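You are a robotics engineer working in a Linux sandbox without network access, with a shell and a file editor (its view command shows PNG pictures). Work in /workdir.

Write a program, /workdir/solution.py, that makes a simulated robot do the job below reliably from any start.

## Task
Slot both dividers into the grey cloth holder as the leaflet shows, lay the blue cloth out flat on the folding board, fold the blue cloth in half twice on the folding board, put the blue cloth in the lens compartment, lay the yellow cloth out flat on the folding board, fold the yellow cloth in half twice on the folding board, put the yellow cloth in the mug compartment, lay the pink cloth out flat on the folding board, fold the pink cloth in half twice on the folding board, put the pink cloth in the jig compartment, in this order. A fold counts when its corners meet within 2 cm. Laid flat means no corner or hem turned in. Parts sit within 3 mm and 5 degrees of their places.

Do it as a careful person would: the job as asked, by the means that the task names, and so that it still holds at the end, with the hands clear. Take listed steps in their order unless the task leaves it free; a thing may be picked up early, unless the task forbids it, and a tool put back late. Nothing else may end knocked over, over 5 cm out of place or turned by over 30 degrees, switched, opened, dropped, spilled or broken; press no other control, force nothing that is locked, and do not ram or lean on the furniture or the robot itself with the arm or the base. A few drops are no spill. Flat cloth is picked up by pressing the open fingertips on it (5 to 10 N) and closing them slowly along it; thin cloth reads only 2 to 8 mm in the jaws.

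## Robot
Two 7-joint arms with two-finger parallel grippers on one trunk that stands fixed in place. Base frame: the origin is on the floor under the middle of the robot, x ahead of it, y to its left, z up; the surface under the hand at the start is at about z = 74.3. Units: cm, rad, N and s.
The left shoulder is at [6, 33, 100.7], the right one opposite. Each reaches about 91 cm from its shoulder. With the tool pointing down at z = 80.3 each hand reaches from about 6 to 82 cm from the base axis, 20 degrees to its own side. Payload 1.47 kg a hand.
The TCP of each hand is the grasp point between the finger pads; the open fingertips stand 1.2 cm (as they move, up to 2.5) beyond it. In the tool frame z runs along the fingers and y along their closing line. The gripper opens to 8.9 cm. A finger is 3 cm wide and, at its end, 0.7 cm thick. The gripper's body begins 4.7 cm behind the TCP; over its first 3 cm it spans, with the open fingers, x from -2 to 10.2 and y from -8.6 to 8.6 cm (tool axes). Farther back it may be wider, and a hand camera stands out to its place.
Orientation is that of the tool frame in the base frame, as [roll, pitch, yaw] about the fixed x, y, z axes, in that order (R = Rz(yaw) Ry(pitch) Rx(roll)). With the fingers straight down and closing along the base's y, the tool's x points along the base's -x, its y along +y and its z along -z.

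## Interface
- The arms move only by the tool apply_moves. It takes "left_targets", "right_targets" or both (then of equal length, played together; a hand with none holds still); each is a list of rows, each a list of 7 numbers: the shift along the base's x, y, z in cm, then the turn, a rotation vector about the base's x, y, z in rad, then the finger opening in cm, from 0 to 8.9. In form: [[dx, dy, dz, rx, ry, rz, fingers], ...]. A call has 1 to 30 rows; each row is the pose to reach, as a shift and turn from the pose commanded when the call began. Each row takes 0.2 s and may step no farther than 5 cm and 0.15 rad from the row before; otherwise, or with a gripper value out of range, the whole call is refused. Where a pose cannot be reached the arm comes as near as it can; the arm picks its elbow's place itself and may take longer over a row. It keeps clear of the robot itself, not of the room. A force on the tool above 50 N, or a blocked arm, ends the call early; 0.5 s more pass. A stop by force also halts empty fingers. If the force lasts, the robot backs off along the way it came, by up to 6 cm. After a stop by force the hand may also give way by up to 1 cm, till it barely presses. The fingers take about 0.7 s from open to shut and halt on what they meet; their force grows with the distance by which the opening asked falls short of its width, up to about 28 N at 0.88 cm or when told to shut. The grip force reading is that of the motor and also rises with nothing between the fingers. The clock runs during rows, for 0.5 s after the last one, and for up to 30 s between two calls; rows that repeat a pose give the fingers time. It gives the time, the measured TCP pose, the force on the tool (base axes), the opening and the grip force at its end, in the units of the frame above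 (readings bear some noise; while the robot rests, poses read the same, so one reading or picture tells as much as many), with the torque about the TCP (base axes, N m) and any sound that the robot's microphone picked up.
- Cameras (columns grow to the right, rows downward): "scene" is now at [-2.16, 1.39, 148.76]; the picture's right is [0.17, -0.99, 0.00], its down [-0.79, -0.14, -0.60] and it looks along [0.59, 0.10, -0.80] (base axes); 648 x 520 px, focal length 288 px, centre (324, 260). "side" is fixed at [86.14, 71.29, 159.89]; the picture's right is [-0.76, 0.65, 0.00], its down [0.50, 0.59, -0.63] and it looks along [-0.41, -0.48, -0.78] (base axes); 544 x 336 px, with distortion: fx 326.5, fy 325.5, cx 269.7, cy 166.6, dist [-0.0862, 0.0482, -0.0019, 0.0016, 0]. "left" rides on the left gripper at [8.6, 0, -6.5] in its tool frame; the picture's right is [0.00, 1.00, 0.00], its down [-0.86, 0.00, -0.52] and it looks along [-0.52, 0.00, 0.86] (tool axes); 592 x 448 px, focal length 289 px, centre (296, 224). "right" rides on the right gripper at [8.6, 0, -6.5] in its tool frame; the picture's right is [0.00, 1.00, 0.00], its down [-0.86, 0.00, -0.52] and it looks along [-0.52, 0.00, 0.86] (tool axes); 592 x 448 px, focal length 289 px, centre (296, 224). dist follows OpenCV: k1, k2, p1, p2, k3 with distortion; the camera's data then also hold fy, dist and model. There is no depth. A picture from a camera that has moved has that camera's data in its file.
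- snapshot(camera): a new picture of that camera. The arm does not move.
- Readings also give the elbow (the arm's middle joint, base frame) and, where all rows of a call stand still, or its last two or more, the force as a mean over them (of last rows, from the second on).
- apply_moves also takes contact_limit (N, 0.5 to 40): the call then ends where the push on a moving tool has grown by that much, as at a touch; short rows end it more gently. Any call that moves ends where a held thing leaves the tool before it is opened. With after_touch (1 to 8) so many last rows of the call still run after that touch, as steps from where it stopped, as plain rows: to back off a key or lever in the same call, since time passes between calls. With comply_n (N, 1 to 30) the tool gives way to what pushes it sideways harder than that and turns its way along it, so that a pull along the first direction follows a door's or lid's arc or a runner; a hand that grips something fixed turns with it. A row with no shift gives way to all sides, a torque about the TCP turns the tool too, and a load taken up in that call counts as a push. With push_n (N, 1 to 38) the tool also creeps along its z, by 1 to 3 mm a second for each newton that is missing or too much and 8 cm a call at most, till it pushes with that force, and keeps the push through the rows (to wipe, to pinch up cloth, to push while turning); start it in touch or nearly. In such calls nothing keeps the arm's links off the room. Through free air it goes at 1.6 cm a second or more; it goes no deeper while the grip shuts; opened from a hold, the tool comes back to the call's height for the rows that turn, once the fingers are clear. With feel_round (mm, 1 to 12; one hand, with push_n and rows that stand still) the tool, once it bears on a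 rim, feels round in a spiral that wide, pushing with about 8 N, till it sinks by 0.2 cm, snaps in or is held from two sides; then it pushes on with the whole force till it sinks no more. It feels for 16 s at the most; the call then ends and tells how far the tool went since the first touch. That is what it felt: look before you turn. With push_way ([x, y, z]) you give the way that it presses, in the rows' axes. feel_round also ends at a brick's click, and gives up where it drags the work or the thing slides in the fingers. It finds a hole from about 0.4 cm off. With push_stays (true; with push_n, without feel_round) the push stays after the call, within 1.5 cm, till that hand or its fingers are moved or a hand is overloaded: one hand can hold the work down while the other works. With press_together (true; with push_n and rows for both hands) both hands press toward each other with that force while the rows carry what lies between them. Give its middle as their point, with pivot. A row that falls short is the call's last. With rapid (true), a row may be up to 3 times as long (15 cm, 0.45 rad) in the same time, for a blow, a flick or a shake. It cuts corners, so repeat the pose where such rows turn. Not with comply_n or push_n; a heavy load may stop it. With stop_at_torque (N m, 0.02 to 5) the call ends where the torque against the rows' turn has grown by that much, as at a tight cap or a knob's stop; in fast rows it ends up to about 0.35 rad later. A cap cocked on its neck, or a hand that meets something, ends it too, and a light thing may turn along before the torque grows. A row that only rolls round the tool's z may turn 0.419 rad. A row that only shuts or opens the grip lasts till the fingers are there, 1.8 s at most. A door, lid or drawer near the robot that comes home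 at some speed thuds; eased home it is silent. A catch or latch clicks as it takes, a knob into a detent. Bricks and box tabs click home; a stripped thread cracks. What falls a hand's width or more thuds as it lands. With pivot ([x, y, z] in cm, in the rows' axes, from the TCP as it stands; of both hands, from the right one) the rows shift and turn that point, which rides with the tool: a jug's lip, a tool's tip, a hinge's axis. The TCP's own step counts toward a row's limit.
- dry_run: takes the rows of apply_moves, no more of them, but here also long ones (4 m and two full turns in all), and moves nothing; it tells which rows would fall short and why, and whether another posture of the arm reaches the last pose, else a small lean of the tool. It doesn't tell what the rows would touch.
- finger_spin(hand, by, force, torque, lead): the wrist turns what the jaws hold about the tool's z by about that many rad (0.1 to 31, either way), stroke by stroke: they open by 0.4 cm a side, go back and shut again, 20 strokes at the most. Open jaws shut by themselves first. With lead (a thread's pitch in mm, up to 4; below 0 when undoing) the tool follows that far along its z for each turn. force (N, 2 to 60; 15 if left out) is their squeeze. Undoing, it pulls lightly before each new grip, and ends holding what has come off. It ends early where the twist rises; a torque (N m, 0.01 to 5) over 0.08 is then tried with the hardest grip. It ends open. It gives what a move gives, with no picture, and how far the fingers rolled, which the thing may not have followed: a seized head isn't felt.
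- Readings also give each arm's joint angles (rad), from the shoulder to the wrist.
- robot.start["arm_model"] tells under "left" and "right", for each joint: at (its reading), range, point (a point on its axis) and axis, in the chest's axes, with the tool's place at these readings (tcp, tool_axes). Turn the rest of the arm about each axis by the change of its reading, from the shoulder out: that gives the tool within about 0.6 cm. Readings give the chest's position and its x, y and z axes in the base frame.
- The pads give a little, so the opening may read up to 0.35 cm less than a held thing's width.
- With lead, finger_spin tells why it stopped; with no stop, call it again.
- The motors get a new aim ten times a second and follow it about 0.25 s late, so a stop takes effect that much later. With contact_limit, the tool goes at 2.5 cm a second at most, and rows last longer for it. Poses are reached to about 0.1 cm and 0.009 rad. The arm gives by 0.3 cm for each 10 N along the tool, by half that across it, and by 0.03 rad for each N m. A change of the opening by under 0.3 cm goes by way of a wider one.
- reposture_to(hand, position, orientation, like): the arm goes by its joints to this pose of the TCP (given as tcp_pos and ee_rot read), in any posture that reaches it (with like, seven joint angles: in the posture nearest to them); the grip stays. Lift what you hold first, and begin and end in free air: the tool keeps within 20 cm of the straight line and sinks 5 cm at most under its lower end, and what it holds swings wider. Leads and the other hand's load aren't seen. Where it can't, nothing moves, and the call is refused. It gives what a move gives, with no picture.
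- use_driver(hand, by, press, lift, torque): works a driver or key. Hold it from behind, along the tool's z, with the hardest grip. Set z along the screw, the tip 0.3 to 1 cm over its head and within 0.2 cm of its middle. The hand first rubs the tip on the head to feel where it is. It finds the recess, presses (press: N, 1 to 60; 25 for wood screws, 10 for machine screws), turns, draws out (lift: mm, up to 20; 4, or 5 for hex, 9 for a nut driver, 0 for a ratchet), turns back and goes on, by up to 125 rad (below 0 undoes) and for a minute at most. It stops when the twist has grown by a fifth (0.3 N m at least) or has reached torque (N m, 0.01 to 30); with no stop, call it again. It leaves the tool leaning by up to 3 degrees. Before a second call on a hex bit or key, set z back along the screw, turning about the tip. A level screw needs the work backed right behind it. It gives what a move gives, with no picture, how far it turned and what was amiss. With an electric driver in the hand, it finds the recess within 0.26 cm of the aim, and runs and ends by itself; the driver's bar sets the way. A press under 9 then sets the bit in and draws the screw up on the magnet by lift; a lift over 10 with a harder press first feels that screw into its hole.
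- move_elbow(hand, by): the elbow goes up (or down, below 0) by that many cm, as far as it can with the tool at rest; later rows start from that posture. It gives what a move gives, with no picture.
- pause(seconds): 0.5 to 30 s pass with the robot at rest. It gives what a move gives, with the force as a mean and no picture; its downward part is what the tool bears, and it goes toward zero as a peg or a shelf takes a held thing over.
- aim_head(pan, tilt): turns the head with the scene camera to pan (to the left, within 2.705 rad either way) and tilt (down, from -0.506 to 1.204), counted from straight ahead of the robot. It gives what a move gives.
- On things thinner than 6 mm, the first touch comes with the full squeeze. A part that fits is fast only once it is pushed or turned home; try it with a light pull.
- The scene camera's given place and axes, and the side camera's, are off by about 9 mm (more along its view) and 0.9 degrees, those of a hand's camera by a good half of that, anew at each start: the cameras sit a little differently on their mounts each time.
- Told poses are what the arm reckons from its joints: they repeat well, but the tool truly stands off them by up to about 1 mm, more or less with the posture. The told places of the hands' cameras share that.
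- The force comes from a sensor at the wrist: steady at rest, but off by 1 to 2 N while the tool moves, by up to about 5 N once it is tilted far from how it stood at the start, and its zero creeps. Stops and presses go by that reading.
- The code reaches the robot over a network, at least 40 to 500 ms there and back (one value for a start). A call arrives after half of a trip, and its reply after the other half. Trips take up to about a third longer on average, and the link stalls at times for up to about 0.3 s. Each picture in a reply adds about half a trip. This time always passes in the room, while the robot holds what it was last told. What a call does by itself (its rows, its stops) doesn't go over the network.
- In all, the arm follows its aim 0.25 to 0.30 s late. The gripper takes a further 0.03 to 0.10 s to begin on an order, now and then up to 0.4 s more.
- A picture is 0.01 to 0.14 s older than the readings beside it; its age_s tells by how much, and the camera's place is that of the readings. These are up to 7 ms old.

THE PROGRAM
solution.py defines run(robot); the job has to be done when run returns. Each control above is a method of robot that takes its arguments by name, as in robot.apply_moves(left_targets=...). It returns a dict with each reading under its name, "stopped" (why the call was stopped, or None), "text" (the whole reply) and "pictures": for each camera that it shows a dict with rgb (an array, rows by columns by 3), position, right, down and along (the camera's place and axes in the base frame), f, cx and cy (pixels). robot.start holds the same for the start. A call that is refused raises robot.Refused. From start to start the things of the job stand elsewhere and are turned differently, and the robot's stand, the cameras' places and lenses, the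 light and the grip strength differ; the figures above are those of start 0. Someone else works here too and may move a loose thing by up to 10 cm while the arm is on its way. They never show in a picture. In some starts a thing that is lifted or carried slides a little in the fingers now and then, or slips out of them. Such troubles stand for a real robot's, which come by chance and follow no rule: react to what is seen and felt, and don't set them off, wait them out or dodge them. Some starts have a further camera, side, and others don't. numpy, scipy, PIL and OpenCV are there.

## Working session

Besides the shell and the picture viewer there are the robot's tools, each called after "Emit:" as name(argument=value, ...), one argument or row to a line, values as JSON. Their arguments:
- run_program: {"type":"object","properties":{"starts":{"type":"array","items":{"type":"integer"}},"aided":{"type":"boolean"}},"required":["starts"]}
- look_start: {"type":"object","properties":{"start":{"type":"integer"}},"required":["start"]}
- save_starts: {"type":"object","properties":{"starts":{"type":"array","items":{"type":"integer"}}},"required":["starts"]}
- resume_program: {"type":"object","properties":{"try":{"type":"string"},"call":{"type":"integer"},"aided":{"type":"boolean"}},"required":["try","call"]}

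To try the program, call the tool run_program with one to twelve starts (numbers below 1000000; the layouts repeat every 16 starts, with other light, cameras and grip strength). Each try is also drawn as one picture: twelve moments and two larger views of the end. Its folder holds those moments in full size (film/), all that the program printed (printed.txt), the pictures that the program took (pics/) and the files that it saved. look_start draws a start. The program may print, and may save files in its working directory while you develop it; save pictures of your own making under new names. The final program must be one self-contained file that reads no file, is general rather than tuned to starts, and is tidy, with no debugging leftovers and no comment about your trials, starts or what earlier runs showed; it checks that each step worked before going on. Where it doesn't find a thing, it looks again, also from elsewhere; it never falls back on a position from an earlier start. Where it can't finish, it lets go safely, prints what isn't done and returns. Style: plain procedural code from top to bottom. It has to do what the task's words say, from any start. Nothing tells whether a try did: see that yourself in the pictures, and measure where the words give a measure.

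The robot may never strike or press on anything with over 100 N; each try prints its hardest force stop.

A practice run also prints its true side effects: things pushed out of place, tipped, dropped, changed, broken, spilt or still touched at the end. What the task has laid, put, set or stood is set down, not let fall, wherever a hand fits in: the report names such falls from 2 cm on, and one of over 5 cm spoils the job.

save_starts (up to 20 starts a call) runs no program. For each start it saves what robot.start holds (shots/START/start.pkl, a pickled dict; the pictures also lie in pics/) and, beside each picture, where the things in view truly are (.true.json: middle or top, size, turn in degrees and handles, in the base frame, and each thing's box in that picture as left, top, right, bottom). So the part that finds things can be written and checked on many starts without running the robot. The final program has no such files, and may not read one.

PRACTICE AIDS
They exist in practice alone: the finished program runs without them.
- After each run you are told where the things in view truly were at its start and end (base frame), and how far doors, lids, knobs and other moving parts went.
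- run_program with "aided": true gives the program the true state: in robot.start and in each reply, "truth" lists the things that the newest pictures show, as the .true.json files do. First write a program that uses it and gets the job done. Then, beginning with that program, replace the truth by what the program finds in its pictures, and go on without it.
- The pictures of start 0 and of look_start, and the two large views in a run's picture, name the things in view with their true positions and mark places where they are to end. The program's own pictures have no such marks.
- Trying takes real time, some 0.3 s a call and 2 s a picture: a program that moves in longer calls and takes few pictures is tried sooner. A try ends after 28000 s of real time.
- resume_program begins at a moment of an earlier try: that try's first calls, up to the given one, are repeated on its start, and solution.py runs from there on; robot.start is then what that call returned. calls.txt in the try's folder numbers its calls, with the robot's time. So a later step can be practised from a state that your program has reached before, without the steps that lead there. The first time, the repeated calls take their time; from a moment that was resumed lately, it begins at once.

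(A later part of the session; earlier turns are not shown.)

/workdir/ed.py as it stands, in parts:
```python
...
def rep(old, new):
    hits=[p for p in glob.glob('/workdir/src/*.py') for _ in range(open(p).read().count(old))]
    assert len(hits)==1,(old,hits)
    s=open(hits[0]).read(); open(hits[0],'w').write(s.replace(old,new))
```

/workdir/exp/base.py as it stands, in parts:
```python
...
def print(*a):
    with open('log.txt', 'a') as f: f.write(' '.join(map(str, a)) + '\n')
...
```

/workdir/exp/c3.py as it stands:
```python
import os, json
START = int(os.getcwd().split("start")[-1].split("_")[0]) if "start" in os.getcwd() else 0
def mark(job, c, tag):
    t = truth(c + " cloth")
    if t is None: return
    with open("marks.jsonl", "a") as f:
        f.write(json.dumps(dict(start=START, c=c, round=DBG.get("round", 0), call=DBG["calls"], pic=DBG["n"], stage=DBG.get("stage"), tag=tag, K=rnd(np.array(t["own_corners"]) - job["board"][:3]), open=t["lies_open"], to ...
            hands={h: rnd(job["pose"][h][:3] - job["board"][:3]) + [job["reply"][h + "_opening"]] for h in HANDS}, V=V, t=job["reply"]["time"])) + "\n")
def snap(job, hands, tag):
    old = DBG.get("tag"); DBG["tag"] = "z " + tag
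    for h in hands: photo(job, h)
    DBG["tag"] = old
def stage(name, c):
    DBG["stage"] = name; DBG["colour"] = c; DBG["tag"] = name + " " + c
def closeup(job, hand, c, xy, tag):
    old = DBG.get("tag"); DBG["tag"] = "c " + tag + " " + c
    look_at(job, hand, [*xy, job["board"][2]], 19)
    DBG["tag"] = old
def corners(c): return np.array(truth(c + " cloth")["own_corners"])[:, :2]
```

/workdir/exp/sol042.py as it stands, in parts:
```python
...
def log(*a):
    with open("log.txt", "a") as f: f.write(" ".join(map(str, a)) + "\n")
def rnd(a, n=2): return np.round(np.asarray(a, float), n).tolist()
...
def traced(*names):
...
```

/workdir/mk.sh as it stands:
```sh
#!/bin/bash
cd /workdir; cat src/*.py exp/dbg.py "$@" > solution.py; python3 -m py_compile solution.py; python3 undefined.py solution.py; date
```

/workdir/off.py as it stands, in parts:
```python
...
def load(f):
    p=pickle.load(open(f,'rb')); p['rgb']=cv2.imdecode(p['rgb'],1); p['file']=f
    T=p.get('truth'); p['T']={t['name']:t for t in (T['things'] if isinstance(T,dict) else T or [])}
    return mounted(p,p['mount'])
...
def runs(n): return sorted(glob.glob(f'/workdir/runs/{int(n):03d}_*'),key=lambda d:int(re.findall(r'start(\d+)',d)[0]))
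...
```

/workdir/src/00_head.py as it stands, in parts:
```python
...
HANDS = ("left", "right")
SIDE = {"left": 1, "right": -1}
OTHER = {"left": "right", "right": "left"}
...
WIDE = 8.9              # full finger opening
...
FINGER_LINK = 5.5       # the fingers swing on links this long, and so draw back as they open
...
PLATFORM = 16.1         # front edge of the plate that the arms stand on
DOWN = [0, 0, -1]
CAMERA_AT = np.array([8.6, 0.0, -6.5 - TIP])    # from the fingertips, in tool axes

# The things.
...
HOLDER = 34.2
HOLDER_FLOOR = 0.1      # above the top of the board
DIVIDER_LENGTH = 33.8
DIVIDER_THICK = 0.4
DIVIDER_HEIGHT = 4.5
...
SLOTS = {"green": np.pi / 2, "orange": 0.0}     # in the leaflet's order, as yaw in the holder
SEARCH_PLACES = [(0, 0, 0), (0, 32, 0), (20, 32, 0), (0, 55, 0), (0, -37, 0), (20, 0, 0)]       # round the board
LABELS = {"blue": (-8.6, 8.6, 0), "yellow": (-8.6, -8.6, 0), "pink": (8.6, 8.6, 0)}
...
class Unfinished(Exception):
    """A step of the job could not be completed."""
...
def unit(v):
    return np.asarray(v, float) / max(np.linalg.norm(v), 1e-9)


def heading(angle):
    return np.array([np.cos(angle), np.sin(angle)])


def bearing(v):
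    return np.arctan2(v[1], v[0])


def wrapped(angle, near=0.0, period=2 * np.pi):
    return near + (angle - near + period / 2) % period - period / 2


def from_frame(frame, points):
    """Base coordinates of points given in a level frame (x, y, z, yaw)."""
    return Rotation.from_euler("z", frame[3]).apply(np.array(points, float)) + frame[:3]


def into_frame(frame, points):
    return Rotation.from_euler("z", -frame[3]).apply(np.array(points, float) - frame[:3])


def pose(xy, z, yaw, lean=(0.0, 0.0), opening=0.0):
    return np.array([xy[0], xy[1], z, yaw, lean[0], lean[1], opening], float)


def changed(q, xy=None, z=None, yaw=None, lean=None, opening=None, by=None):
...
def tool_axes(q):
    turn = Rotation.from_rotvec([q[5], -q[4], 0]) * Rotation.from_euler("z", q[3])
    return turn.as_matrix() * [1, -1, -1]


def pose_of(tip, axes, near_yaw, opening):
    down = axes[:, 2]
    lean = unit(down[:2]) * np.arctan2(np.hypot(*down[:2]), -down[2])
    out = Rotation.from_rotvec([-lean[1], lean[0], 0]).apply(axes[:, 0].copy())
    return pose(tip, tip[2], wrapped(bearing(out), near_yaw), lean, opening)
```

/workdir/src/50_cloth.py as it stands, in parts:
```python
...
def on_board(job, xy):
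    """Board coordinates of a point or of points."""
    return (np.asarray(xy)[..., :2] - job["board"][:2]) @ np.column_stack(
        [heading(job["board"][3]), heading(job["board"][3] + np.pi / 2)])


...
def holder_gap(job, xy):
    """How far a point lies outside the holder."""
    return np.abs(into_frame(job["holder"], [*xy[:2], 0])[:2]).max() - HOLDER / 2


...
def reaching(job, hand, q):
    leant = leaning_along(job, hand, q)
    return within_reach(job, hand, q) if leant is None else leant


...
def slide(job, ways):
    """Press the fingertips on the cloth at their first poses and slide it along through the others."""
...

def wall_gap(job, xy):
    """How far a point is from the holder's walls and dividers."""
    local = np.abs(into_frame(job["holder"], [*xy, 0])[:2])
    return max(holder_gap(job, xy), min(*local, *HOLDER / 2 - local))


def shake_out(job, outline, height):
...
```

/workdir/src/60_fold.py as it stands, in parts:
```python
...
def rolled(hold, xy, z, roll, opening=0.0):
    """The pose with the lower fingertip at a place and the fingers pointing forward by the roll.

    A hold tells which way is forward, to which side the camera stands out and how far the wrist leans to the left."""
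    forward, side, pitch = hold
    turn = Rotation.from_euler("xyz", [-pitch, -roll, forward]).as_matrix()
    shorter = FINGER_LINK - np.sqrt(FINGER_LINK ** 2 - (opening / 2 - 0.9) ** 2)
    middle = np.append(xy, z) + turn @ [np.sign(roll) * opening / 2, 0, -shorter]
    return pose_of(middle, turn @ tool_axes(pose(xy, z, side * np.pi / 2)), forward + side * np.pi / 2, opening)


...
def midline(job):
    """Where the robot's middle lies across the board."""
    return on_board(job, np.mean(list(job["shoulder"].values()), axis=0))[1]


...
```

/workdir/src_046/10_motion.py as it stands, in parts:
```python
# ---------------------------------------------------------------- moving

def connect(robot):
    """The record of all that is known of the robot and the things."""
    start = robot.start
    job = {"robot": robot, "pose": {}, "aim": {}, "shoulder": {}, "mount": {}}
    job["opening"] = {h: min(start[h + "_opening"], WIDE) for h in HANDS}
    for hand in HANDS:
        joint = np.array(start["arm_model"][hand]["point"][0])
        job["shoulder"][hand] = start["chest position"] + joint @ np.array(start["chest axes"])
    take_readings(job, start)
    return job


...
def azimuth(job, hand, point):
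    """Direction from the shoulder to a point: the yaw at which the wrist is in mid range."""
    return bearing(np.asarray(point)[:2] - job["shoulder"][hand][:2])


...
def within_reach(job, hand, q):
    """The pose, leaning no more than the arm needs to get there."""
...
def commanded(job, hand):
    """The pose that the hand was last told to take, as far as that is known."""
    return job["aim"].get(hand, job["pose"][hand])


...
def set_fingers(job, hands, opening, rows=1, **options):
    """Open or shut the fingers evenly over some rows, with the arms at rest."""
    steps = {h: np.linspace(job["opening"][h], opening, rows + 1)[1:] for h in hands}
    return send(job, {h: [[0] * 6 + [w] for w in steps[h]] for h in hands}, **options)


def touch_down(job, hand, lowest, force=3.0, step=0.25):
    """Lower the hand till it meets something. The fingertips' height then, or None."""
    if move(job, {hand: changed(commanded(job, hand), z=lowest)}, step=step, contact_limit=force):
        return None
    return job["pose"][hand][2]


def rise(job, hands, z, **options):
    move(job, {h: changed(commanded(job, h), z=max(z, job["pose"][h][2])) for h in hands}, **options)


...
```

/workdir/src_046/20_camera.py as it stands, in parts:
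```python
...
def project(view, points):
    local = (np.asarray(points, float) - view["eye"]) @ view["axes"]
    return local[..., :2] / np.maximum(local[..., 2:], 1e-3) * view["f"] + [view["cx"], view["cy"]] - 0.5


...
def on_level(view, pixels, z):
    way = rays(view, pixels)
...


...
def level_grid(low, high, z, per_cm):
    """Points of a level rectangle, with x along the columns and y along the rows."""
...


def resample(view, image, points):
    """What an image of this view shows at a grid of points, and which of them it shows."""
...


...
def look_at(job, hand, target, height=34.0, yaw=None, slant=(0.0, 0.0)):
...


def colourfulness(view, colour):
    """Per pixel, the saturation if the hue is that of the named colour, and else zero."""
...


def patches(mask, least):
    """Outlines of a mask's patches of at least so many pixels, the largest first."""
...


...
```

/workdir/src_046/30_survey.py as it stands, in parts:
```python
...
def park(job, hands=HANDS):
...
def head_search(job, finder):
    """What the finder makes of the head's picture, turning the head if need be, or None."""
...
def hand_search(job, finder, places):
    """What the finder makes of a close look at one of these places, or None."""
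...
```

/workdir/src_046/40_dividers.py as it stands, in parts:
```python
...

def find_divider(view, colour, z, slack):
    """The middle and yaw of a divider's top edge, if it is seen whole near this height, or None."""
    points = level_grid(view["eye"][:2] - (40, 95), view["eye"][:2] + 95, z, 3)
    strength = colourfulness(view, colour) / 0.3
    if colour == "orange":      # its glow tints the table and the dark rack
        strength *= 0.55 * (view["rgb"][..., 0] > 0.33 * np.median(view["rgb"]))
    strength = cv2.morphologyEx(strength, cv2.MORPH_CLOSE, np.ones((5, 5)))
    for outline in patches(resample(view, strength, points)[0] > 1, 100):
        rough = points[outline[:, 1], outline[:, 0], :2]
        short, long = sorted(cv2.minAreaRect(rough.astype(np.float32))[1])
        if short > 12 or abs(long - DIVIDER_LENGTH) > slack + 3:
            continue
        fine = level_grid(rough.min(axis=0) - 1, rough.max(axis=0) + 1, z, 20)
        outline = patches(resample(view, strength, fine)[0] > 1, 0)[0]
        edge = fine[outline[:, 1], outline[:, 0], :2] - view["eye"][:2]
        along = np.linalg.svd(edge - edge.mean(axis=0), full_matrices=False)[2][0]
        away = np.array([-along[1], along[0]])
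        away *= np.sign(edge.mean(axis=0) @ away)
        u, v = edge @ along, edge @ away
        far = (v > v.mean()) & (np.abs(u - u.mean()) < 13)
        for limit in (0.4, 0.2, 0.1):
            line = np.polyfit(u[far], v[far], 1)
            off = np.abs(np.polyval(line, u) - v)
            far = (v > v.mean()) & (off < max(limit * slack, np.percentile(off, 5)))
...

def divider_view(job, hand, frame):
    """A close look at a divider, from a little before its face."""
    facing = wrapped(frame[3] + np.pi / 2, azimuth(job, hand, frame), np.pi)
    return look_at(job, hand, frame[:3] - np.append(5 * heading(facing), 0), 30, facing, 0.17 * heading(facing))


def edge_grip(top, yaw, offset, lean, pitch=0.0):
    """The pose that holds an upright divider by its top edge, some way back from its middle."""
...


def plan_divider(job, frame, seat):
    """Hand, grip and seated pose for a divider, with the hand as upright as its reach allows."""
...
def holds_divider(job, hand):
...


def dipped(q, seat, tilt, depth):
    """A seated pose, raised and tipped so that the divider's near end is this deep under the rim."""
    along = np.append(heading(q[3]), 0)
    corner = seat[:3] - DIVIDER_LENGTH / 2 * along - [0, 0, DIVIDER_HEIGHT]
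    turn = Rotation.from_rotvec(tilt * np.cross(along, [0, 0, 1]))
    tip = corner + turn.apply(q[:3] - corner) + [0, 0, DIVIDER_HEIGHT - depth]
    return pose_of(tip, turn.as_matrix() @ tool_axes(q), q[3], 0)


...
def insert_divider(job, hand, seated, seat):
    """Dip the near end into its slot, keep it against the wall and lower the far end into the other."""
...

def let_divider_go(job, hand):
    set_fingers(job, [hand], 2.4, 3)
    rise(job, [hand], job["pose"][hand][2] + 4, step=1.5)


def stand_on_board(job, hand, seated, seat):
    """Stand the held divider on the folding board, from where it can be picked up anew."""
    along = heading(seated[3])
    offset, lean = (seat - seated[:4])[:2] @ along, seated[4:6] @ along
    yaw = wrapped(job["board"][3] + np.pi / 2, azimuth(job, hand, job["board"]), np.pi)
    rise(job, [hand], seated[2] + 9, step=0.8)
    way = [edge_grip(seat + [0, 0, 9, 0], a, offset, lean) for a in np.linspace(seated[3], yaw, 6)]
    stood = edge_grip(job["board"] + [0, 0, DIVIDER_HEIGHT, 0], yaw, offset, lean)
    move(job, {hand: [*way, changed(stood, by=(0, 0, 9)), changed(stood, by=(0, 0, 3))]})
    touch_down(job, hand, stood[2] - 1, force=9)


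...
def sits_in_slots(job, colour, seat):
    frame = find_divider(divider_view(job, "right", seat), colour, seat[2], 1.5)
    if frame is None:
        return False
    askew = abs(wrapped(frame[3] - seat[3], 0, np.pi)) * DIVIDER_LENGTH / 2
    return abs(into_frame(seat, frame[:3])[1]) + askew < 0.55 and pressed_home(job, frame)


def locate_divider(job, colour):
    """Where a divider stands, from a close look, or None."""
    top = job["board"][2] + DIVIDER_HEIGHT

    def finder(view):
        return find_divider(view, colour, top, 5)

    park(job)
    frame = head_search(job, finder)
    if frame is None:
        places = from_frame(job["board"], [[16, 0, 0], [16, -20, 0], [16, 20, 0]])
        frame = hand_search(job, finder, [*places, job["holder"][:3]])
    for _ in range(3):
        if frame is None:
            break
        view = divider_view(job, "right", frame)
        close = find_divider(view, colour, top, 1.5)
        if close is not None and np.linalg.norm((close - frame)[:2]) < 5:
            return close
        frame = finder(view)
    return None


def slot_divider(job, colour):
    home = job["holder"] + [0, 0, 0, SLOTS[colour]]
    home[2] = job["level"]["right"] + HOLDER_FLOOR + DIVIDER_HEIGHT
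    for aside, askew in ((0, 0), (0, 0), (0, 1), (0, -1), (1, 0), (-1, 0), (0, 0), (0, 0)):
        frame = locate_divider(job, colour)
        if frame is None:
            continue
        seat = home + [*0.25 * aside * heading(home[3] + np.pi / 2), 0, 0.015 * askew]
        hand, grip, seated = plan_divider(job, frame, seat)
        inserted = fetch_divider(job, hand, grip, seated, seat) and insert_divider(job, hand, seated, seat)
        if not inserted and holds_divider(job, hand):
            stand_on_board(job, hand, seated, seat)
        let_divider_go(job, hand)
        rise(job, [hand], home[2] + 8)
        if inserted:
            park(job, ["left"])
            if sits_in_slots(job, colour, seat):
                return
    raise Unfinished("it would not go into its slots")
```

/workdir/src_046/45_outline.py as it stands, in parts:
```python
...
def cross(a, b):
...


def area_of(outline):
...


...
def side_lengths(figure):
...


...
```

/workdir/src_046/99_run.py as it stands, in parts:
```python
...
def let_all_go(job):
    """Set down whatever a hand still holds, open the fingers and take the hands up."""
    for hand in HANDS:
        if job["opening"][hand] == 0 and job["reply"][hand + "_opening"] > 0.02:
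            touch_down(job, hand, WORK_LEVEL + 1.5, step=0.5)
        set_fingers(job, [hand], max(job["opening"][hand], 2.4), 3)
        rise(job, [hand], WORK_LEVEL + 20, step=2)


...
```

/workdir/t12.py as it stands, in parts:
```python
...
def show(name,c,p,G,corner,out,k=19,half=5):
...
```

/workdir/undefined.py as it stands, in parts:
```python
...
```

View /workdir/view/a.png

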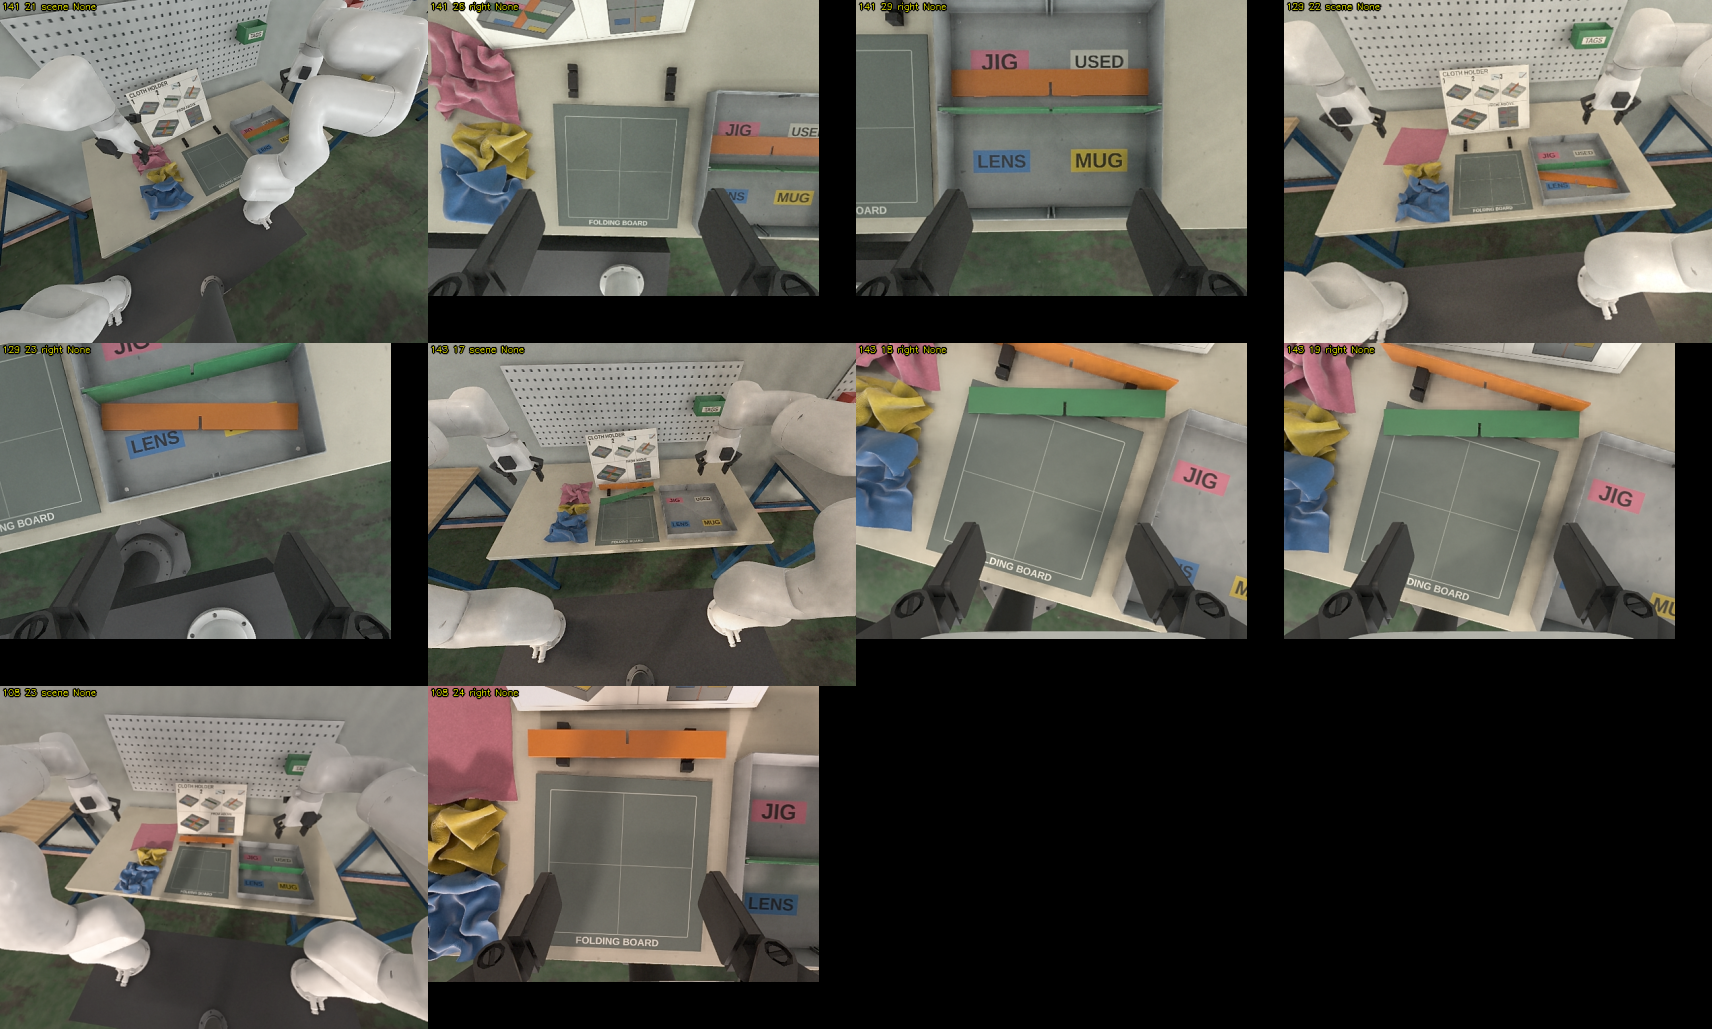

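```bash
cd /workdir && cp -r src src_048 && cat ed.py && cat > /tmp/e1.py <<'E'
import sys; sys.path.insert(0,'/workdir')
f='/workdir/src/40_dividers.py'; s=open(f).read()
def sub(a,b):
    global s
    assert s.count(a)==1,(s.count(a),a); s=s.replace(a,b)
sub('''def find_divider(view, colour, z, slack):
    """The middle and yaw of a divider's top edge, if it is seen whole near this height, or None."""
''','''def divider_outlines(view, colour, z, slack):
    """Outlines, as if at this height, of what has a divider's colour and about its length."""
''')
sub('''        if short > 12 or abs(long - DIVIDER_LENGTH) > slack + 3:
            continue
        fine = level_grid(rough.min(axis=0) - 1, rough.max(axis=0) + 1, z, 20)
        outline = patches(resample(view, strength, fine)[0] > 1, 0)[0]
        edge = fine[outline[:, 1], outline[:, 0], :2] - view["eye"][:2]
''','''        if short < 12 and abs(long - DIVIDER_LENGTH) < slack:
            fine = level_grid(rough.min(axis=0) - 1, rough.max(axis=0) + 1, z, 20)
            outline = patches(resample(view, strength, fine)[0] > 1, 0)[0]
            yield fine[outline[:, 1], outline[:, 0], :2]


def divider_pose(view, colour, z):
    """A divider's middle, and the directions of its length and of its top edge, however it lies; or None."""
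    own = np.array([(1, 1, 0), (-1, 1, 0), (-1, -1, 0), (1, -1, 0)]) * [DIVIDER_LENGTH, DIVIDER_HEIGHT, 0] / 2
    for outline in divider_outlines(view, colour, z, 9):
        hull = cv2.convexHull(outline.astype(np.float32))[:, 0]
        figure = np.array(max(itertools.combinations(cv2.approxPolyDP(hull, 0.04, True)[:, 0], 4),
                              key=lambda corners: area_of(np.array(corners)), default=own[:, :2]))
        pixels = project(view, np.column_stack([np.roll(figure, -side_lengths(figure).argmax(), axis=0), [z] * 4]))
        lens = np.array([[view["f"], 0, view["cx"] - 0.5], [0, view["f"], view["cy"] - 0.5], [0, 0, 1]])
        _, turn, shift = cv2.solvePnP(own, pixels, lens, None, flags=cv2.SOLVEPNP_SQPNP)
        middle = view["eye"] + view["axes"] @ shift[:, 0]
        along, up, _ = (view["axes"] @ cv2.Rodrigues(turn)[0]).T
        patch = level_grid((-0.8, 0.7), (0.8, 1.7), 0, 10)[..., :2] @ [along, up]
        full = [resample(view, colourfulness(view, colour), middle + way * patch)[0].mean(axis=0).min() for way in (1, -1)]
        return middle, along, up * np.sign(full[1] - full[0] + 1e-9) * NOTCH[colour]
    return None


def find_divider(view, colour, z, slack):
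    """The middle and yaw of a divider's top edge, if it is seen whole near this height, or None."""
    for outline in divider_outlines(view, colour, z, slack + 3):
        edge = outline - view["eye"][:2]
''')
open(f,'w').write(s)
f='/workdir/src/00_head.py'; s=open(f).read()
sub('''SEARCH_PLACES =''','''NOTCH = {"green": 1, "orange": -1}              # up or down
SEARCH_PLACES =''')
open(f,'w').write(s)
E
python3 /tmp/e1.py; cat > t13.py <<'E'
from off import *
import time
for d,ids,c in (("048_start141",[29],"orange"),("048_start129",[23,24,25],"orange"),("048_start143",[18,19,20],"green"),("045_start108",[24,25],"orange")):
    for i in ids:
        p=load(f'runs/{d}/p{i:03d}.pkl'); t=time.time(); r=divider_pose(p,c,76.5); print(d,i,r,p['T'][c+' divider']['centre'],round(time.time()-t,2))
for d in runs(48):
    for i in range(14,22):
        p=load(f'{d}/p{i:03d}.pkl')
        if p['camera']!='right': continue
        for c in ('green','orange'):
            T=p['T'].get(c+' divider')
            if T and T.get('tilt',0)<10 and np.linalg.norm(project(p,T['centre'])-[296,180])<90:
                r=divider_pose(p,c,76.5); print(d[-3:],i,c,None if r is None else (r[0]-T['centre'],r[1],r[2]))
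E
python3 t13.py | sed 's/array//g' | cut -c1-170
```

```text
import re,glob
def sub(name, new):
    for path in glob.glob('/workdir/src/*.py'):
        s=open(path).read()
        m=re.search(r'^def '+name+r'\(.*?(?=^def |^# -----|\Z)', s, re.S|re.M)
        if m:
            open(path,'w').write(s[:m.start()]+(new.strip('\n')+'\n\n\n' if new.strip() else '')+s[m.end():]); return
    raise KeyError(name)
def rep(old, new):
    hits=[p for p in glob.glob('/workdir/src/*.py') for _ in range(open(p).read().count(old))]
    assert len(hits)==1,(old,hits)
    s=open(hits[0]).read(); open(hits[0],'w').write(s.replace(old,new))
048_start141 29 (([ 47.57, -68.56,  74.3 ]), ([ 0., -1., -0.]), ([1.  , 0.  , 0.04])) [47.5, -68.6, 74.6] 0.09
048_start129 23 (([ 46.6 , -38.26,  73.99]), ([ 0.24,  0.97, -0.05]), ([ 0.97, -0.24, -0.03])) [46.2, -38.5, 74.6] 0.09
048_start129 24 (([ 46.55, -38.65,  73.79]), ([ 0.23,  0.97, -0.  ]), ([ 0.97, -0.23, -0.03])) [46.2, -38.5, 74.6] 0.1
048_start129 25 (([ 46.51, -38.41,  74.09]), ([-0.23, -0.97,  0.01]), ([ 0.97, -0.23,  0.03])) [46.2, -38.5, 74.6] 0.09
048_start143 18 (([71.89,  2.13, 74.3 ]), ([ 0.28, -0.96, -0.01]), ([-0.96, -0.28, -0.03])) [71.4, 2.7, 75.3] 0.11
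048_start143 19 (([71.67,  2.35, 74.49]), ([-0.26,  0.96, -0.01]), ([-0.96, -0.26,  0.04])) [71.4, 2.7, 75.3] 0.1
048_start143 20 (([71.71,  2.29, 74.4 ]), ([ 0.27, -0.96, -0.  ]), ([-0.96, -0.27, -0.01])) [71.4, 2.7, 75.3] 0.09
045_start108 24 (([71.39, 13.18, 75.45]), ([ 0.05, -1.  , -0.01]), ([-1.  , -0.04, -0.08])) [71.3, 13.3, 75.8] 0.08
045_start108 25 (([71.32, 13.75, 75.46]), ([ 0.03, -1.  ,  0.04]), ([-1.  , -0.03, -0.05])) [71.3, 13.3, 75.8] 0.08
128 16 green (([-1.12,  4.19,  5.31]), ([ 0.18,  0.71, -0.68]), ([-0.38,  0.69,  0.62]))
128 16 orange (([ 0.32, -0.32, -0.27]), ([ 0.01, -1.  , -0.02]), ([-0.02, -0.02,  1.  ]))
128 17 green (([ 0.33, -0.73, -0.85]), ([ 0.04, -0.99, -0.12]), ([ 0.1 , -0.12,  0.99]))
128 19 orange (([-7.58,  8.19, 31.72]), ([-0.23,  0.04,  0.97]), ([-0.12, -0.99,  0.02]))
128 20 green None
128 20 orange (([-0.62,  0.33, -0.81]), ([ 1.  , -0.03,  0.09]), ([-0.09,  0.06,  0.99]))
129 16 green (([ 0.2 ,  0.19, -0.25]), ([-0.  , -1.  ,  0.01]), ([0.04, 0.01, 1.  ]))
129 18 green (([ 0.39, -0.1 , -1.04]), ([ 0.02, -1.  , -0.04]), ([ 0.09, -0.04,  1.  ]))
129 19 green (([ 0.43,  0.39, -0.96]), ([-0.01, -1.  ,  0.02]), ([0.11, 0.02, 0.99]))
129 21 orange (([ 0.29, -0.62, -0.35]), ([ 0.05, -1.  , -0.07]), ([ 0.06, -0.07,  1.  ]))
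130 16 green (([-2.31, -5.42,  7.84]), ([ 0.26, -0.57, -0.78]), ([ 0.46,  0.78, -0.43]))
130 17 green (([ 0.29, -0.06, -0.51]), ([ 0.01, -1.  , -0.02]), ([ 0.07, -0.01,  1.  ]))
130 19 orange (([-9.21, -8.7 , 30.27]), ([ 0.29, -0.05, -0.96]), ([ 0.09,  1.  , -0.02]))
130 20 green None
130 20 orange (([-2.35, -0.05,  0.  ]), ([-0.95, -0.1 , -0.31]), ([-0.3 , -0.09,  0.95]))
131 16 green (([ 0.26, -0.54, -0.84]), ([ 0.02, -1.  , -0.07]), ([ 0.03, -0.07,  1.  ]))
131 17 green (([ 0.31,  0.72, -0.68]), ([-0.03, -1.  ,  0.08]), ([0.09, 0.07, 0.99]))
131 19 orange (([-9.76,  9.76, 33.41]), ([-0.28,  0.08,  0.96]), ([ 0.11, -0.99,  0.11]))
131 20 green None
131 20 orange (([ 3.28, -0.04,  0.42]), ([ 0.95,  0.1 , -0.31]), ([0.3 , 0.12, 0.95]))
132 16 green (([ 0.35,  0.74, -0.45]), ([-0.03, -1.  ,  0.08]), ([0.01, 0.08, 1.  ]))
132 17 green (([ 0.22, -0.1 , -0.47]), ([ 0.  , -1.  , -0.01]), ([ 0.02, -0.01,  1.  ]))
132 19 orange (([ 0.31, -0.19, -0.28]), ([ 0.  , -1.  , -0.02]), ([ 0.07, -0.02,  1.  ]))
132 20 green None
132 20 orange (([-0.02, -0.35, -0.53]), ([-1.  , -0.01, -0.02]), ([-0.02, -0.1 ,  0.99]))
133 16 green (([-0.66, -3.23,  3.47]), ([-0.17,  0.78,  0.6 ]), ([ 0.43,  0.61, -0.66]))
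133 16 orange (([ 0.43,  0.03, -0.53]), ([-0.  , -1.  ,  0.01]), ([0.03, 0.01, 1.  ]))
133 17 green (([ 0.3 ,  0.16, -0.72]), ([-0.  , -1.  ,  0.01]), ([0.07, 0.01, 1.  ]))
133 19 orange (([-1.88, -4.97,  8.81]), ([ 0.19, -0.61, -0.77]), ([-0.38, -0.77,  0.51]))
133 20 green None
133 20 orange (([ 3.2 , -0.01,  0.25]), ([-0.95,  0.1 ,  0.3 ]), ([ 0.29, -0.12,  0.95]))
135 16 green (([-2.13, -5.21,  7.95]), ([ 0.25, -0.6 , -0.76]), ([ 0.39,  0.78, -0.49]))
135 17 green (([ 0.69,  1.2 , -1.5 ]), ([-0.05, -0.99,  0.15]), ([-0.1 , -0.14, -0.98]))
135 19 orange (([-8.97,  7.32, 30.64]), ([-0.28, -0.01,  0.96]), ([-0.13, -0.99, -0.05]))
135 20 green None
135 20 orange (([ 1.73, -0.23, -0.42]), ([-0.98,  0.06,  0.18]), ([ 0.17, -0.13,  0.98]))
136 16 green (([ 0.29,  0.96, -0.55]), ([-0.03, -1.  ,  0.09]), ([0.02, 0.09, 1.  ]))
136 17 green (([ 0.27,  0.9 , -0.62]), ([-0.02, -0.99,  0.1 ]), ([0.05, 0.1 , 0.99]))
136 19 orange (([ 0.19,  0.32, -0.47]), ([-0.02, -1.  ,  0.06]), ([0.07, 0.06, 1.  ]))
136 21 orange (([ 0.17,  0.11, -0.28]), ([-0.  , -1.  ,  0.02]), ([0.06, 0.02, 1.  ]))
137 16 green (([-1.75,  4.92,  7.53]), ([-0.2 , -0.57,  0.8 ]), ([-0.35,  0.8 ,  0.49]))
137 16 orange (([ 0.34,  0.61, -0.85]), ([-0.03, -1.  ,  0.09]), ([0.08, 0.09, 0.99]))
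137 17 green (([ 0.35, -0.61, -0.73]), ([ 0.03, -1.  , -0.08]), ([ 0.07, -0.08,  0.99]))
137 19 orange (([-1.8 ,  5.84,  9.21]), ([-0.18, -0.56,  0.81]), ([-0.34,  0.81,  0.48]))
137 20 green None
137 20 orange (([-0.22, -0.24, -0.55]), ([-1.  , -0.01, -0.04]), ([-0.03, -0.1 ,  0.99]))
141 17 green (([ 0.16,  0.22, -0.27]), ([-0.01, -1.  ,  0.02]), ([0.03, 0.02, 1.  ]))
141 18 green (([ 0.37,  0.21, -0.75]), ([-0.01, -1.  ,  0.02]), ([0.1 , 0.02, 1.  ]))
141 20 orange (([ 0.09, -0.83, -0.09]), ([ 0.04, -0.99, -0.11]), ([ 0.05, -0.11,  0.99]))
142 17 green (([ 0.35,  0.09, -1.09]), ([-0.  , -1.  ,  0.02]), ([0.09, 0.02, 1.  ]))
142 19 orange (([ 0.1 ,  0.2 , -0.26]), ([-0.  , -1.  ,  0.01]), ([0.07, 0.01, 1.  ]))
142 21 orange (([ 0.03,  1.54, -0.28]), ([-0.07, -0.98,  0.19]), ([0.11, 0.19, 0.98]))
143 16 green (([-0.1 , -1.62,  0.06]), ([ 0.1 , -0.97, -0.23]), ([-0.02,  0.23, -0.97]))
```

```bash
cd /workdir && cat > /tmp/e2.py <<'E'
import sys; sys.path.insert(0,'/workdir')
from ed import *
sub('divider_pose','')
rep('''# ---------------------------------------------------------------- moving
''','''def swung(q, pivot, turn):
    """A pose, turned about a point by a rotation vector."""
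    rotation = Rotation.from_rotvec(turn)
    return pose_of(pivot + rotation.apply(q[:3] - pivot), rotation.as_matrix() @ tool_axes(q), q[3] + turn[2], q[6])


def drawn_back(opening):
    """How much shorter the fingers are at an opening than at their longest."""
    return FINGER_LINK - np.sqrt(FINGER_LINK ** 2 - (opening / 2 - 0.9) ** 2)


# ---------------------------------------------------------------- moving
''')
rep('''    shorter = FINGER_LINK - np.sqrt(FINGER_LINK ** 2 - (opening / 2 - 0.9) ** 2)
    middle = np.append(xy, z) + turn @ [np.sign(roll) * opening / 2, 0, -shorter]''','''    middle = np.append(xy, z) + turn @ [np.sign(roll) * opening / 2, 0, -drawn_back(opening)]''')
sub('dipped','''
def dipped(q, seat, tilt, depth):
    """A seated pose, raised and tipped so that the divider's near end is this deep under the rim."""
    along = np.append(heading(q[3]), 0)
    corner = seat[:3] - DIVIDER_LENGTH / 2 * along - [0, 0, DIVIDER_HEIGHT]
    return changed(swung(q, corner, tilt * np.cross(along, UP)), by=(0, 0, DIVIDER_HEIGHT - depth))
''')
rep("DOWN = [0, 0, -1]\n","DOWN = [0, 0, -1]\nUP = np.array([0, 0, 1])\n")
sub('let_divider_go','''
def let_divider_go(job, hand):
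    """Open the fingers a little and draw the hand back along them."""
    set_fingers(job, [hand], np.clip(job["reply"][hand + "_opening"] + 1.2, 2.4, WIDE), 3)
    q = job["pose"][hand]
    move(job, {hand: changed(q, by=-4.5 * tool_axes(q)[:, 2])}, step=1.5)
    rise(job, [hand], job["board"][2] + 13)
''')
sub('stand_on_board','''
def set_on_board(job, hand, middle, yaw, aside, goal_yaw):
    """Carry the divider that is held with this middle and yaw to a place on the board, and set it down."""
    rise(job, [hand], job["board"][2] + 10, step=1)
    place = from_frame(job["board"], [0, aside, 0])
    over = changed(commanded(job, hand), by=place[:2] - middle[:2])
    turn = wrapped(job["board"][3] + goal_yaw - yaw, azimuth(job, hand, place) - over[3], np.pi)
    way = [swung(over, place, angle * UP) for angle in np.linspace(0, turn, 6)]
    move(job, {hand: [*(within_reach(job, hand, q) for q in way), changed(way[-1], z=place[2] + 5.5)]}, step=3.5)
    touch_down(job, hand, place[2] - 1, force=9)
''')
sub('locate_divider','''
def sight_divider(job, colour):
    """Roughly where a divider is, or None."""
    def finder(view):
        return find_divider(view, colour, job["board"][2] + DIVIDER_HEIGHT, 5)

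    park(job)
    frame = head_search(job, finder)
    if frame is None:
        places = from_frame(job["board"], [[16, 0, 0], [16, -20, 0], [16, 20, 0]])
        frame = hand_search(job, finder, [job["holder"][:3], *places])
    return frame


def locate_divider(job, colour):
    """Where a divider stands, from a close look, or None."""
    frame = sight_divider(job, colour)
    for _ in range(3):
        if frame is None:
            break
        view = divider_view(job, frame)
        close = find_divider(view, colour, frame[2], 1.5)
        if close is not None and np.linalg.norm((close - frame)[:2]) < 5:
            return close
        frame = find_divider(view, colour, frame[2], 5)
    return None


def divider_pose(job, colour, frame):
    """A divider's middle and the directions of its length and its top edge, however it lies near a frame; or None."""
    box = np.array(list(itertools.product((-0.5, 0.5), repeat=3))) * (DIVIDER_LENGTH, DIVIDER_HEIGHT, DIVIDER_THICK)
    ways = heading(frame[3] + bearing(heading(np.arange(24) * np.pi / 12) * [[1], [4]]))
    views = [divider_view(job, frame, slant) for slant in (0.25, -0.05, -0.35)]
    sights = [(view, outline) for view in views for outline in divider_outlines(view, colour, frame[2], 8)]
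    if len(sights) < 2:
        return None

    def misfit(x):
        corners = x[:3] + Rotation.from_euler("xyz", x[3:]).apply(box)
        hidden = np.concatenate([(on_level(view, project(view, corners), frame[2])[:, :2] @ ways).max(axis=0)
                                 - (outline @ ways).max(axis=0) for view, outline in sights])
        return np.where(hidden > 0, 0.4 * np.tanh(hidden / 0.4), hidden)

    fits = [least_squares(misfit, [*frame[:2], frame[2] - 2, roll, 0, frame[3]], loss="soft_l1", f_scale=0.2)
            for roll in (-0.8, 0, 0.8, 1.6)]
    best = min(fits, key=lambda fit: fit.cost).x
    middle, (along, up, _) = best[:3], Rotation.from_euler("xyz", best[3:]).as_matrix().T
    patch = level_grid((-1, 0.7), (1, 1.7), 0, 10)[..., :2] @ [along, up]
    solid = [sum(resample(view, colourfulness(view, colour), middle + side * patch)[0].mean(axis=0).min() for view in views)
             for side in (NOTCH[colour], -NOTCH[colour])]
    return middle, along, up if solid[0] < solid[1] else -up


def grip_across(job, hand, grip):
    """Lower the open fingers on both sides of a divider, to the grip or the ground, and shut them. True if they hold it."""
    park(job, [OTHER[hand]])
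    if move(job, {hand: [within_reach(job, hand, changed(grip, by=(0, 0, 14))), changed(grip, by=(0, 0, 6))]}):
        touch_down(job, hand, grip[2], step=0.4)
        set_fingers(job, [hand], 0, 8)
    return job["opening"][hand] == 0 and job["reply"][hand + "_opening"] > 0.15


def between_hands(job):
    """The place across the board that both hands reach well."""
    return np.clip(midline(job), -10, 10)


def retrieve_divider(job, middle, along, up):
    """Bring a fallen divider on to the board; or, if the fingers have no room beside it, slide it away from the walls."""
    yaw, across = bearing(along), unit(np.cross(UP, along))
    width, height = DIVIDER_THICK + DIVIDER_HEIGHT * np.abs([up @ across, up[2]])

    def room(point):
        gaps = [wall_gap(job, point + s * (width / 2 + 1.2) * across) for s in np.linspace(-1, 1, 9)]
        return min(*gaps, 2.0) if point[2] < job["board"][2] + DIVIDER_HEIGHT else 2.0

    def effort(hand, offset):
        point = middle + offset * along
        return max(np.linalg.norm((point - job["shoulder"][hand])[:2]), 66) + abs(offset) / 6 + SIDE[hand] - 9 * room(point)

    hand, offset = min(itertools.product(HANDS, (0, 4, -4, 7, -7)), key=lambda hold: effort(*hold))
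    point, level = middle + offset * along, np.cross(along, np.append(heading(yaw), 0))
    if room(point) < 1.9:
        shift = max((-3.5 * across, 3.5 * across), key=lambda s: wall_gap(job, point + s))
        press = pose(point, point[2] + height / 2, wrapped(yaw + np.pi / 2, azimuth(job, hand, point), np.pi), opening=4)
        slide(job, {hand: [press, changed(press, by=shift)]})
        return
    grip = pose(point, point[2] - min(height / 2 + 1.1, 2.6 - height / 2), wrapped(yaw, azimuth(job, hand, point), np.pi),
                opening=max(width + 0.8, 2.4))
    if grip_across(job, hand, reaching(job, hand, swung(grip, point, -level))):
        move(job, {hand: within_reach(job, hand, changed(swung(job["pose"][hand], point, level), by=(0, 0, 5)))}, step=1)
        set_on_board(job, hand, middle, yaw, between_hands(job), 0)
    let_divider_go(job, hand)


def stand_up(job, middle, along, up):
    """One hand lifts the flat divider and tips it halfway up; the other takes its top edge and stands it on the board."""
    yaw = wrapped(bearing(along), job["board"][3], np.pi)
    ahead = np.append(heading(yaw), 0)
    taker = "left" if np.cross(ahead, up)[2] > 0 else "right"
    hand, halfway = OTHER[taker], SIDE[taker] * np.pi / 4 * ahead
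    if grip_across(job, hand, pose(middle + 3.5 * ahead, job["board"][2] - 1, yaw, opening=DIVIDER_HEIGHT + 1.2)):
        held = changed(job["pose"][hand], by=(0, 0, 7))
        middle = np.append(held[:2] - 3.5 * ahead[:2], job["board"][2] + 7 + DIVIDER_THICK)
        upright = edge_grip(middle + DIVIDER_HEIGHT / 2 * UP, yaw, 3.5, 0.2)
        way = [swung(changed(upright, by=(0, 0, z), opening=2.4), middle, -halfway) for z in (12, 4, 0)]
        if (move(job, {hand: [held, swung(held, middle, halfway)]}, step=1.5) and move(job, {taker: way[:2]})
                and move(job, {taker: way[2]}, step=1, contact_limit=6)):
            set_fingers(job, [taker], 0, 3)
            snap(job, ["scene", taker], "handover")  #D
        if holds_divider(job, taker):
            hand, held = taker, upright
        let_divider_go(job, OTHER[hand])
        park(job, [OTHER[hand]])
        move(job, {hand: held})
        set_on_board(job, hand, middle, yaw, 0, np.pi / 2)
    let_divider_go(job, hand)


def right_divider(job, colour):
    """If a divider has fallen, stand it up again."""
    for _ in range(6):
        frame = sight_divider(job, colour)
        found = None if frame is None else divider_pose(job, colour, frame)
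        if found is None:
            continue
        middle, along, up = found
        log("@pose", rnd(middle), rnd(along), rnd(up)); show(colour + " divider")  #D
        ends = middle + np.outer((-1, 1), DIVIDER_LENGTH / 2 * along)
        height = ends[:, 2].max() - job["board"][2]
        if abs(up[2]) > 0.97 and height < DIVIDER_HEIGHT / 2 + 0.9:
            return
        if height < 0.9 and np.all(np.abs(on_board(job, ends) - (0, between_hands(job))) < (DIVIDER_LENGTH / 2 + 3, 3)):
            stand_up(job, middle, along, up)
        else:
            retrieve_divider(job, middle, along, up)
''')
sub('divider_view','''
def divider_view(job, frame, slant=0.17):
    """A close look at a divider, from a little before its face."""
    facing = wrapped(frame[3] + np.pi / 2, azimuth(job, "right", frame), np.pi)
    return look_at(job, "right", frame[:3] - np.append(5 * heading(facing), 0), 30, facing, slant * heading(facing))
''')
rep('divider_view(job, "right", seat)','divider_view(job, seat)')
sub('slot_divider','''
def slot_divider(job, colour):
    home = job["holder"] + [0, 0, 0, SLOTS[colour]]
    home[2] = job["level"]["right"] + HOLDER_FLOOR + DIVIDER_HEIGHT
    for aside, askew in ((0, 0), (0, 0), (0, 0), (0, 1), (0, -1), (1, 0), (-1, 0), (0, 0), (0, 0)):
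        frame = locate_divider(job, colour)
        if frame is not None:
            seat = home + [*0.25 * aside * heading(home[3] + np.pi / 2), 0, 0.015 * askew]
            hand, grip, seated = plan_divider(job, frame, seat)
            inserted = fetch_divider(job, hand, grip, seated, seat) and insert_divider(job, hand, seated, seat)
            if not inserted and holds_divider(job, hand):
                set_on_board(job, hand, seat, seat[3], 0, np.pi / 2)
            let_divider_go(job, hand)
            park(job, ["left"])
            if inserted and sits_in_slots(job, colour, seat):
                job["slotted"] += 1
                return
        right_divider(job, colour)
    raise Unfinished("it would not go into its slots")
''')
sub('wall_gap','''
def wall_gap(job, xy):
    """How far a point is from the holder's walls and from the dividers that are in it."""
    local = np.abs(into_frame(job["holder"], [*xy[:2], 0])[:2])
    return max(holder_gap(job, xy), min(*local[:job["slotted"]], *HOLDER / 2 - local))
''')
rep('"shoulder": {}, "mount": {}}','"shoulder": {}, "mount": {}, "slotted": 0}')
rep('set_fingers(job, [hand], max(job["opening"][hand], 2.4), 3)','set_fingers(job, [hand], min(job["reply"][hand + "_opening"] + 2, WIDE), 3)')
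E
python3 /tmp/e2.py; cat > exp/e24.py <<'E'
# dividers only, each let fall once on purpose at some stage of its way
def variants(*a): pass
STARTS = list(range(144, 160))
DROPPED = set()
_fetch_divider = fetch_divider
def fetch_divider(job, hand, grip, seated, seat):
    k = job["slotted"]
    if k in DROPPED: return _fetch_divider(job, hand, grip, seated, seat)
    DROPPED.add(k)
    share = np.random.default_rng(START * 2 + k).uniform(0.05, 1.05)
    global move
    real = move
    def cut(job, ways, **o):
        if o.get("step") != 3.5: return real(job, ways, **o)
        way = np.array(ways[hand]); t = np.interp(share, [0, 0.6, 1], [0, 1, 6])
        q = np.array([np.interp(t, range(7), c) for c in way.T])
        real(job, {hand: [*way[:int(t) + 1], q]}, **o)
        real(job, {hand: [changed(q, by=(0.7, -0.7, 0, 0, 0.05, 0.05), opening=2.4)]}, hold=3); set_fingers(job, [hand], 0)
        log("@DROP", k, rnd(share))
    move = cut
    try: return _fetch_divider(job, hand, grip, seated, seat)
    finally: move = real
_sight = sight_divider
def sight_divider(job, c):
    if job["reply"]["time"] > 650: raise Unfinished("time")
    return _sight(job, c)
def put_away(job, c): pass
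traced("sight_divider", "locate_divider", "retrieve_divider", "stand_up", "grip_across", "insert_divider", "sits_in_slots", "slide")
E
./mk.sh exp/c3.py exp/e24.py
```

```text
undefined set() unused {'layout', 'closeup', 'STARTS', '_photo'}
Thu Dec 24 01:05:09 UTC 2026
```

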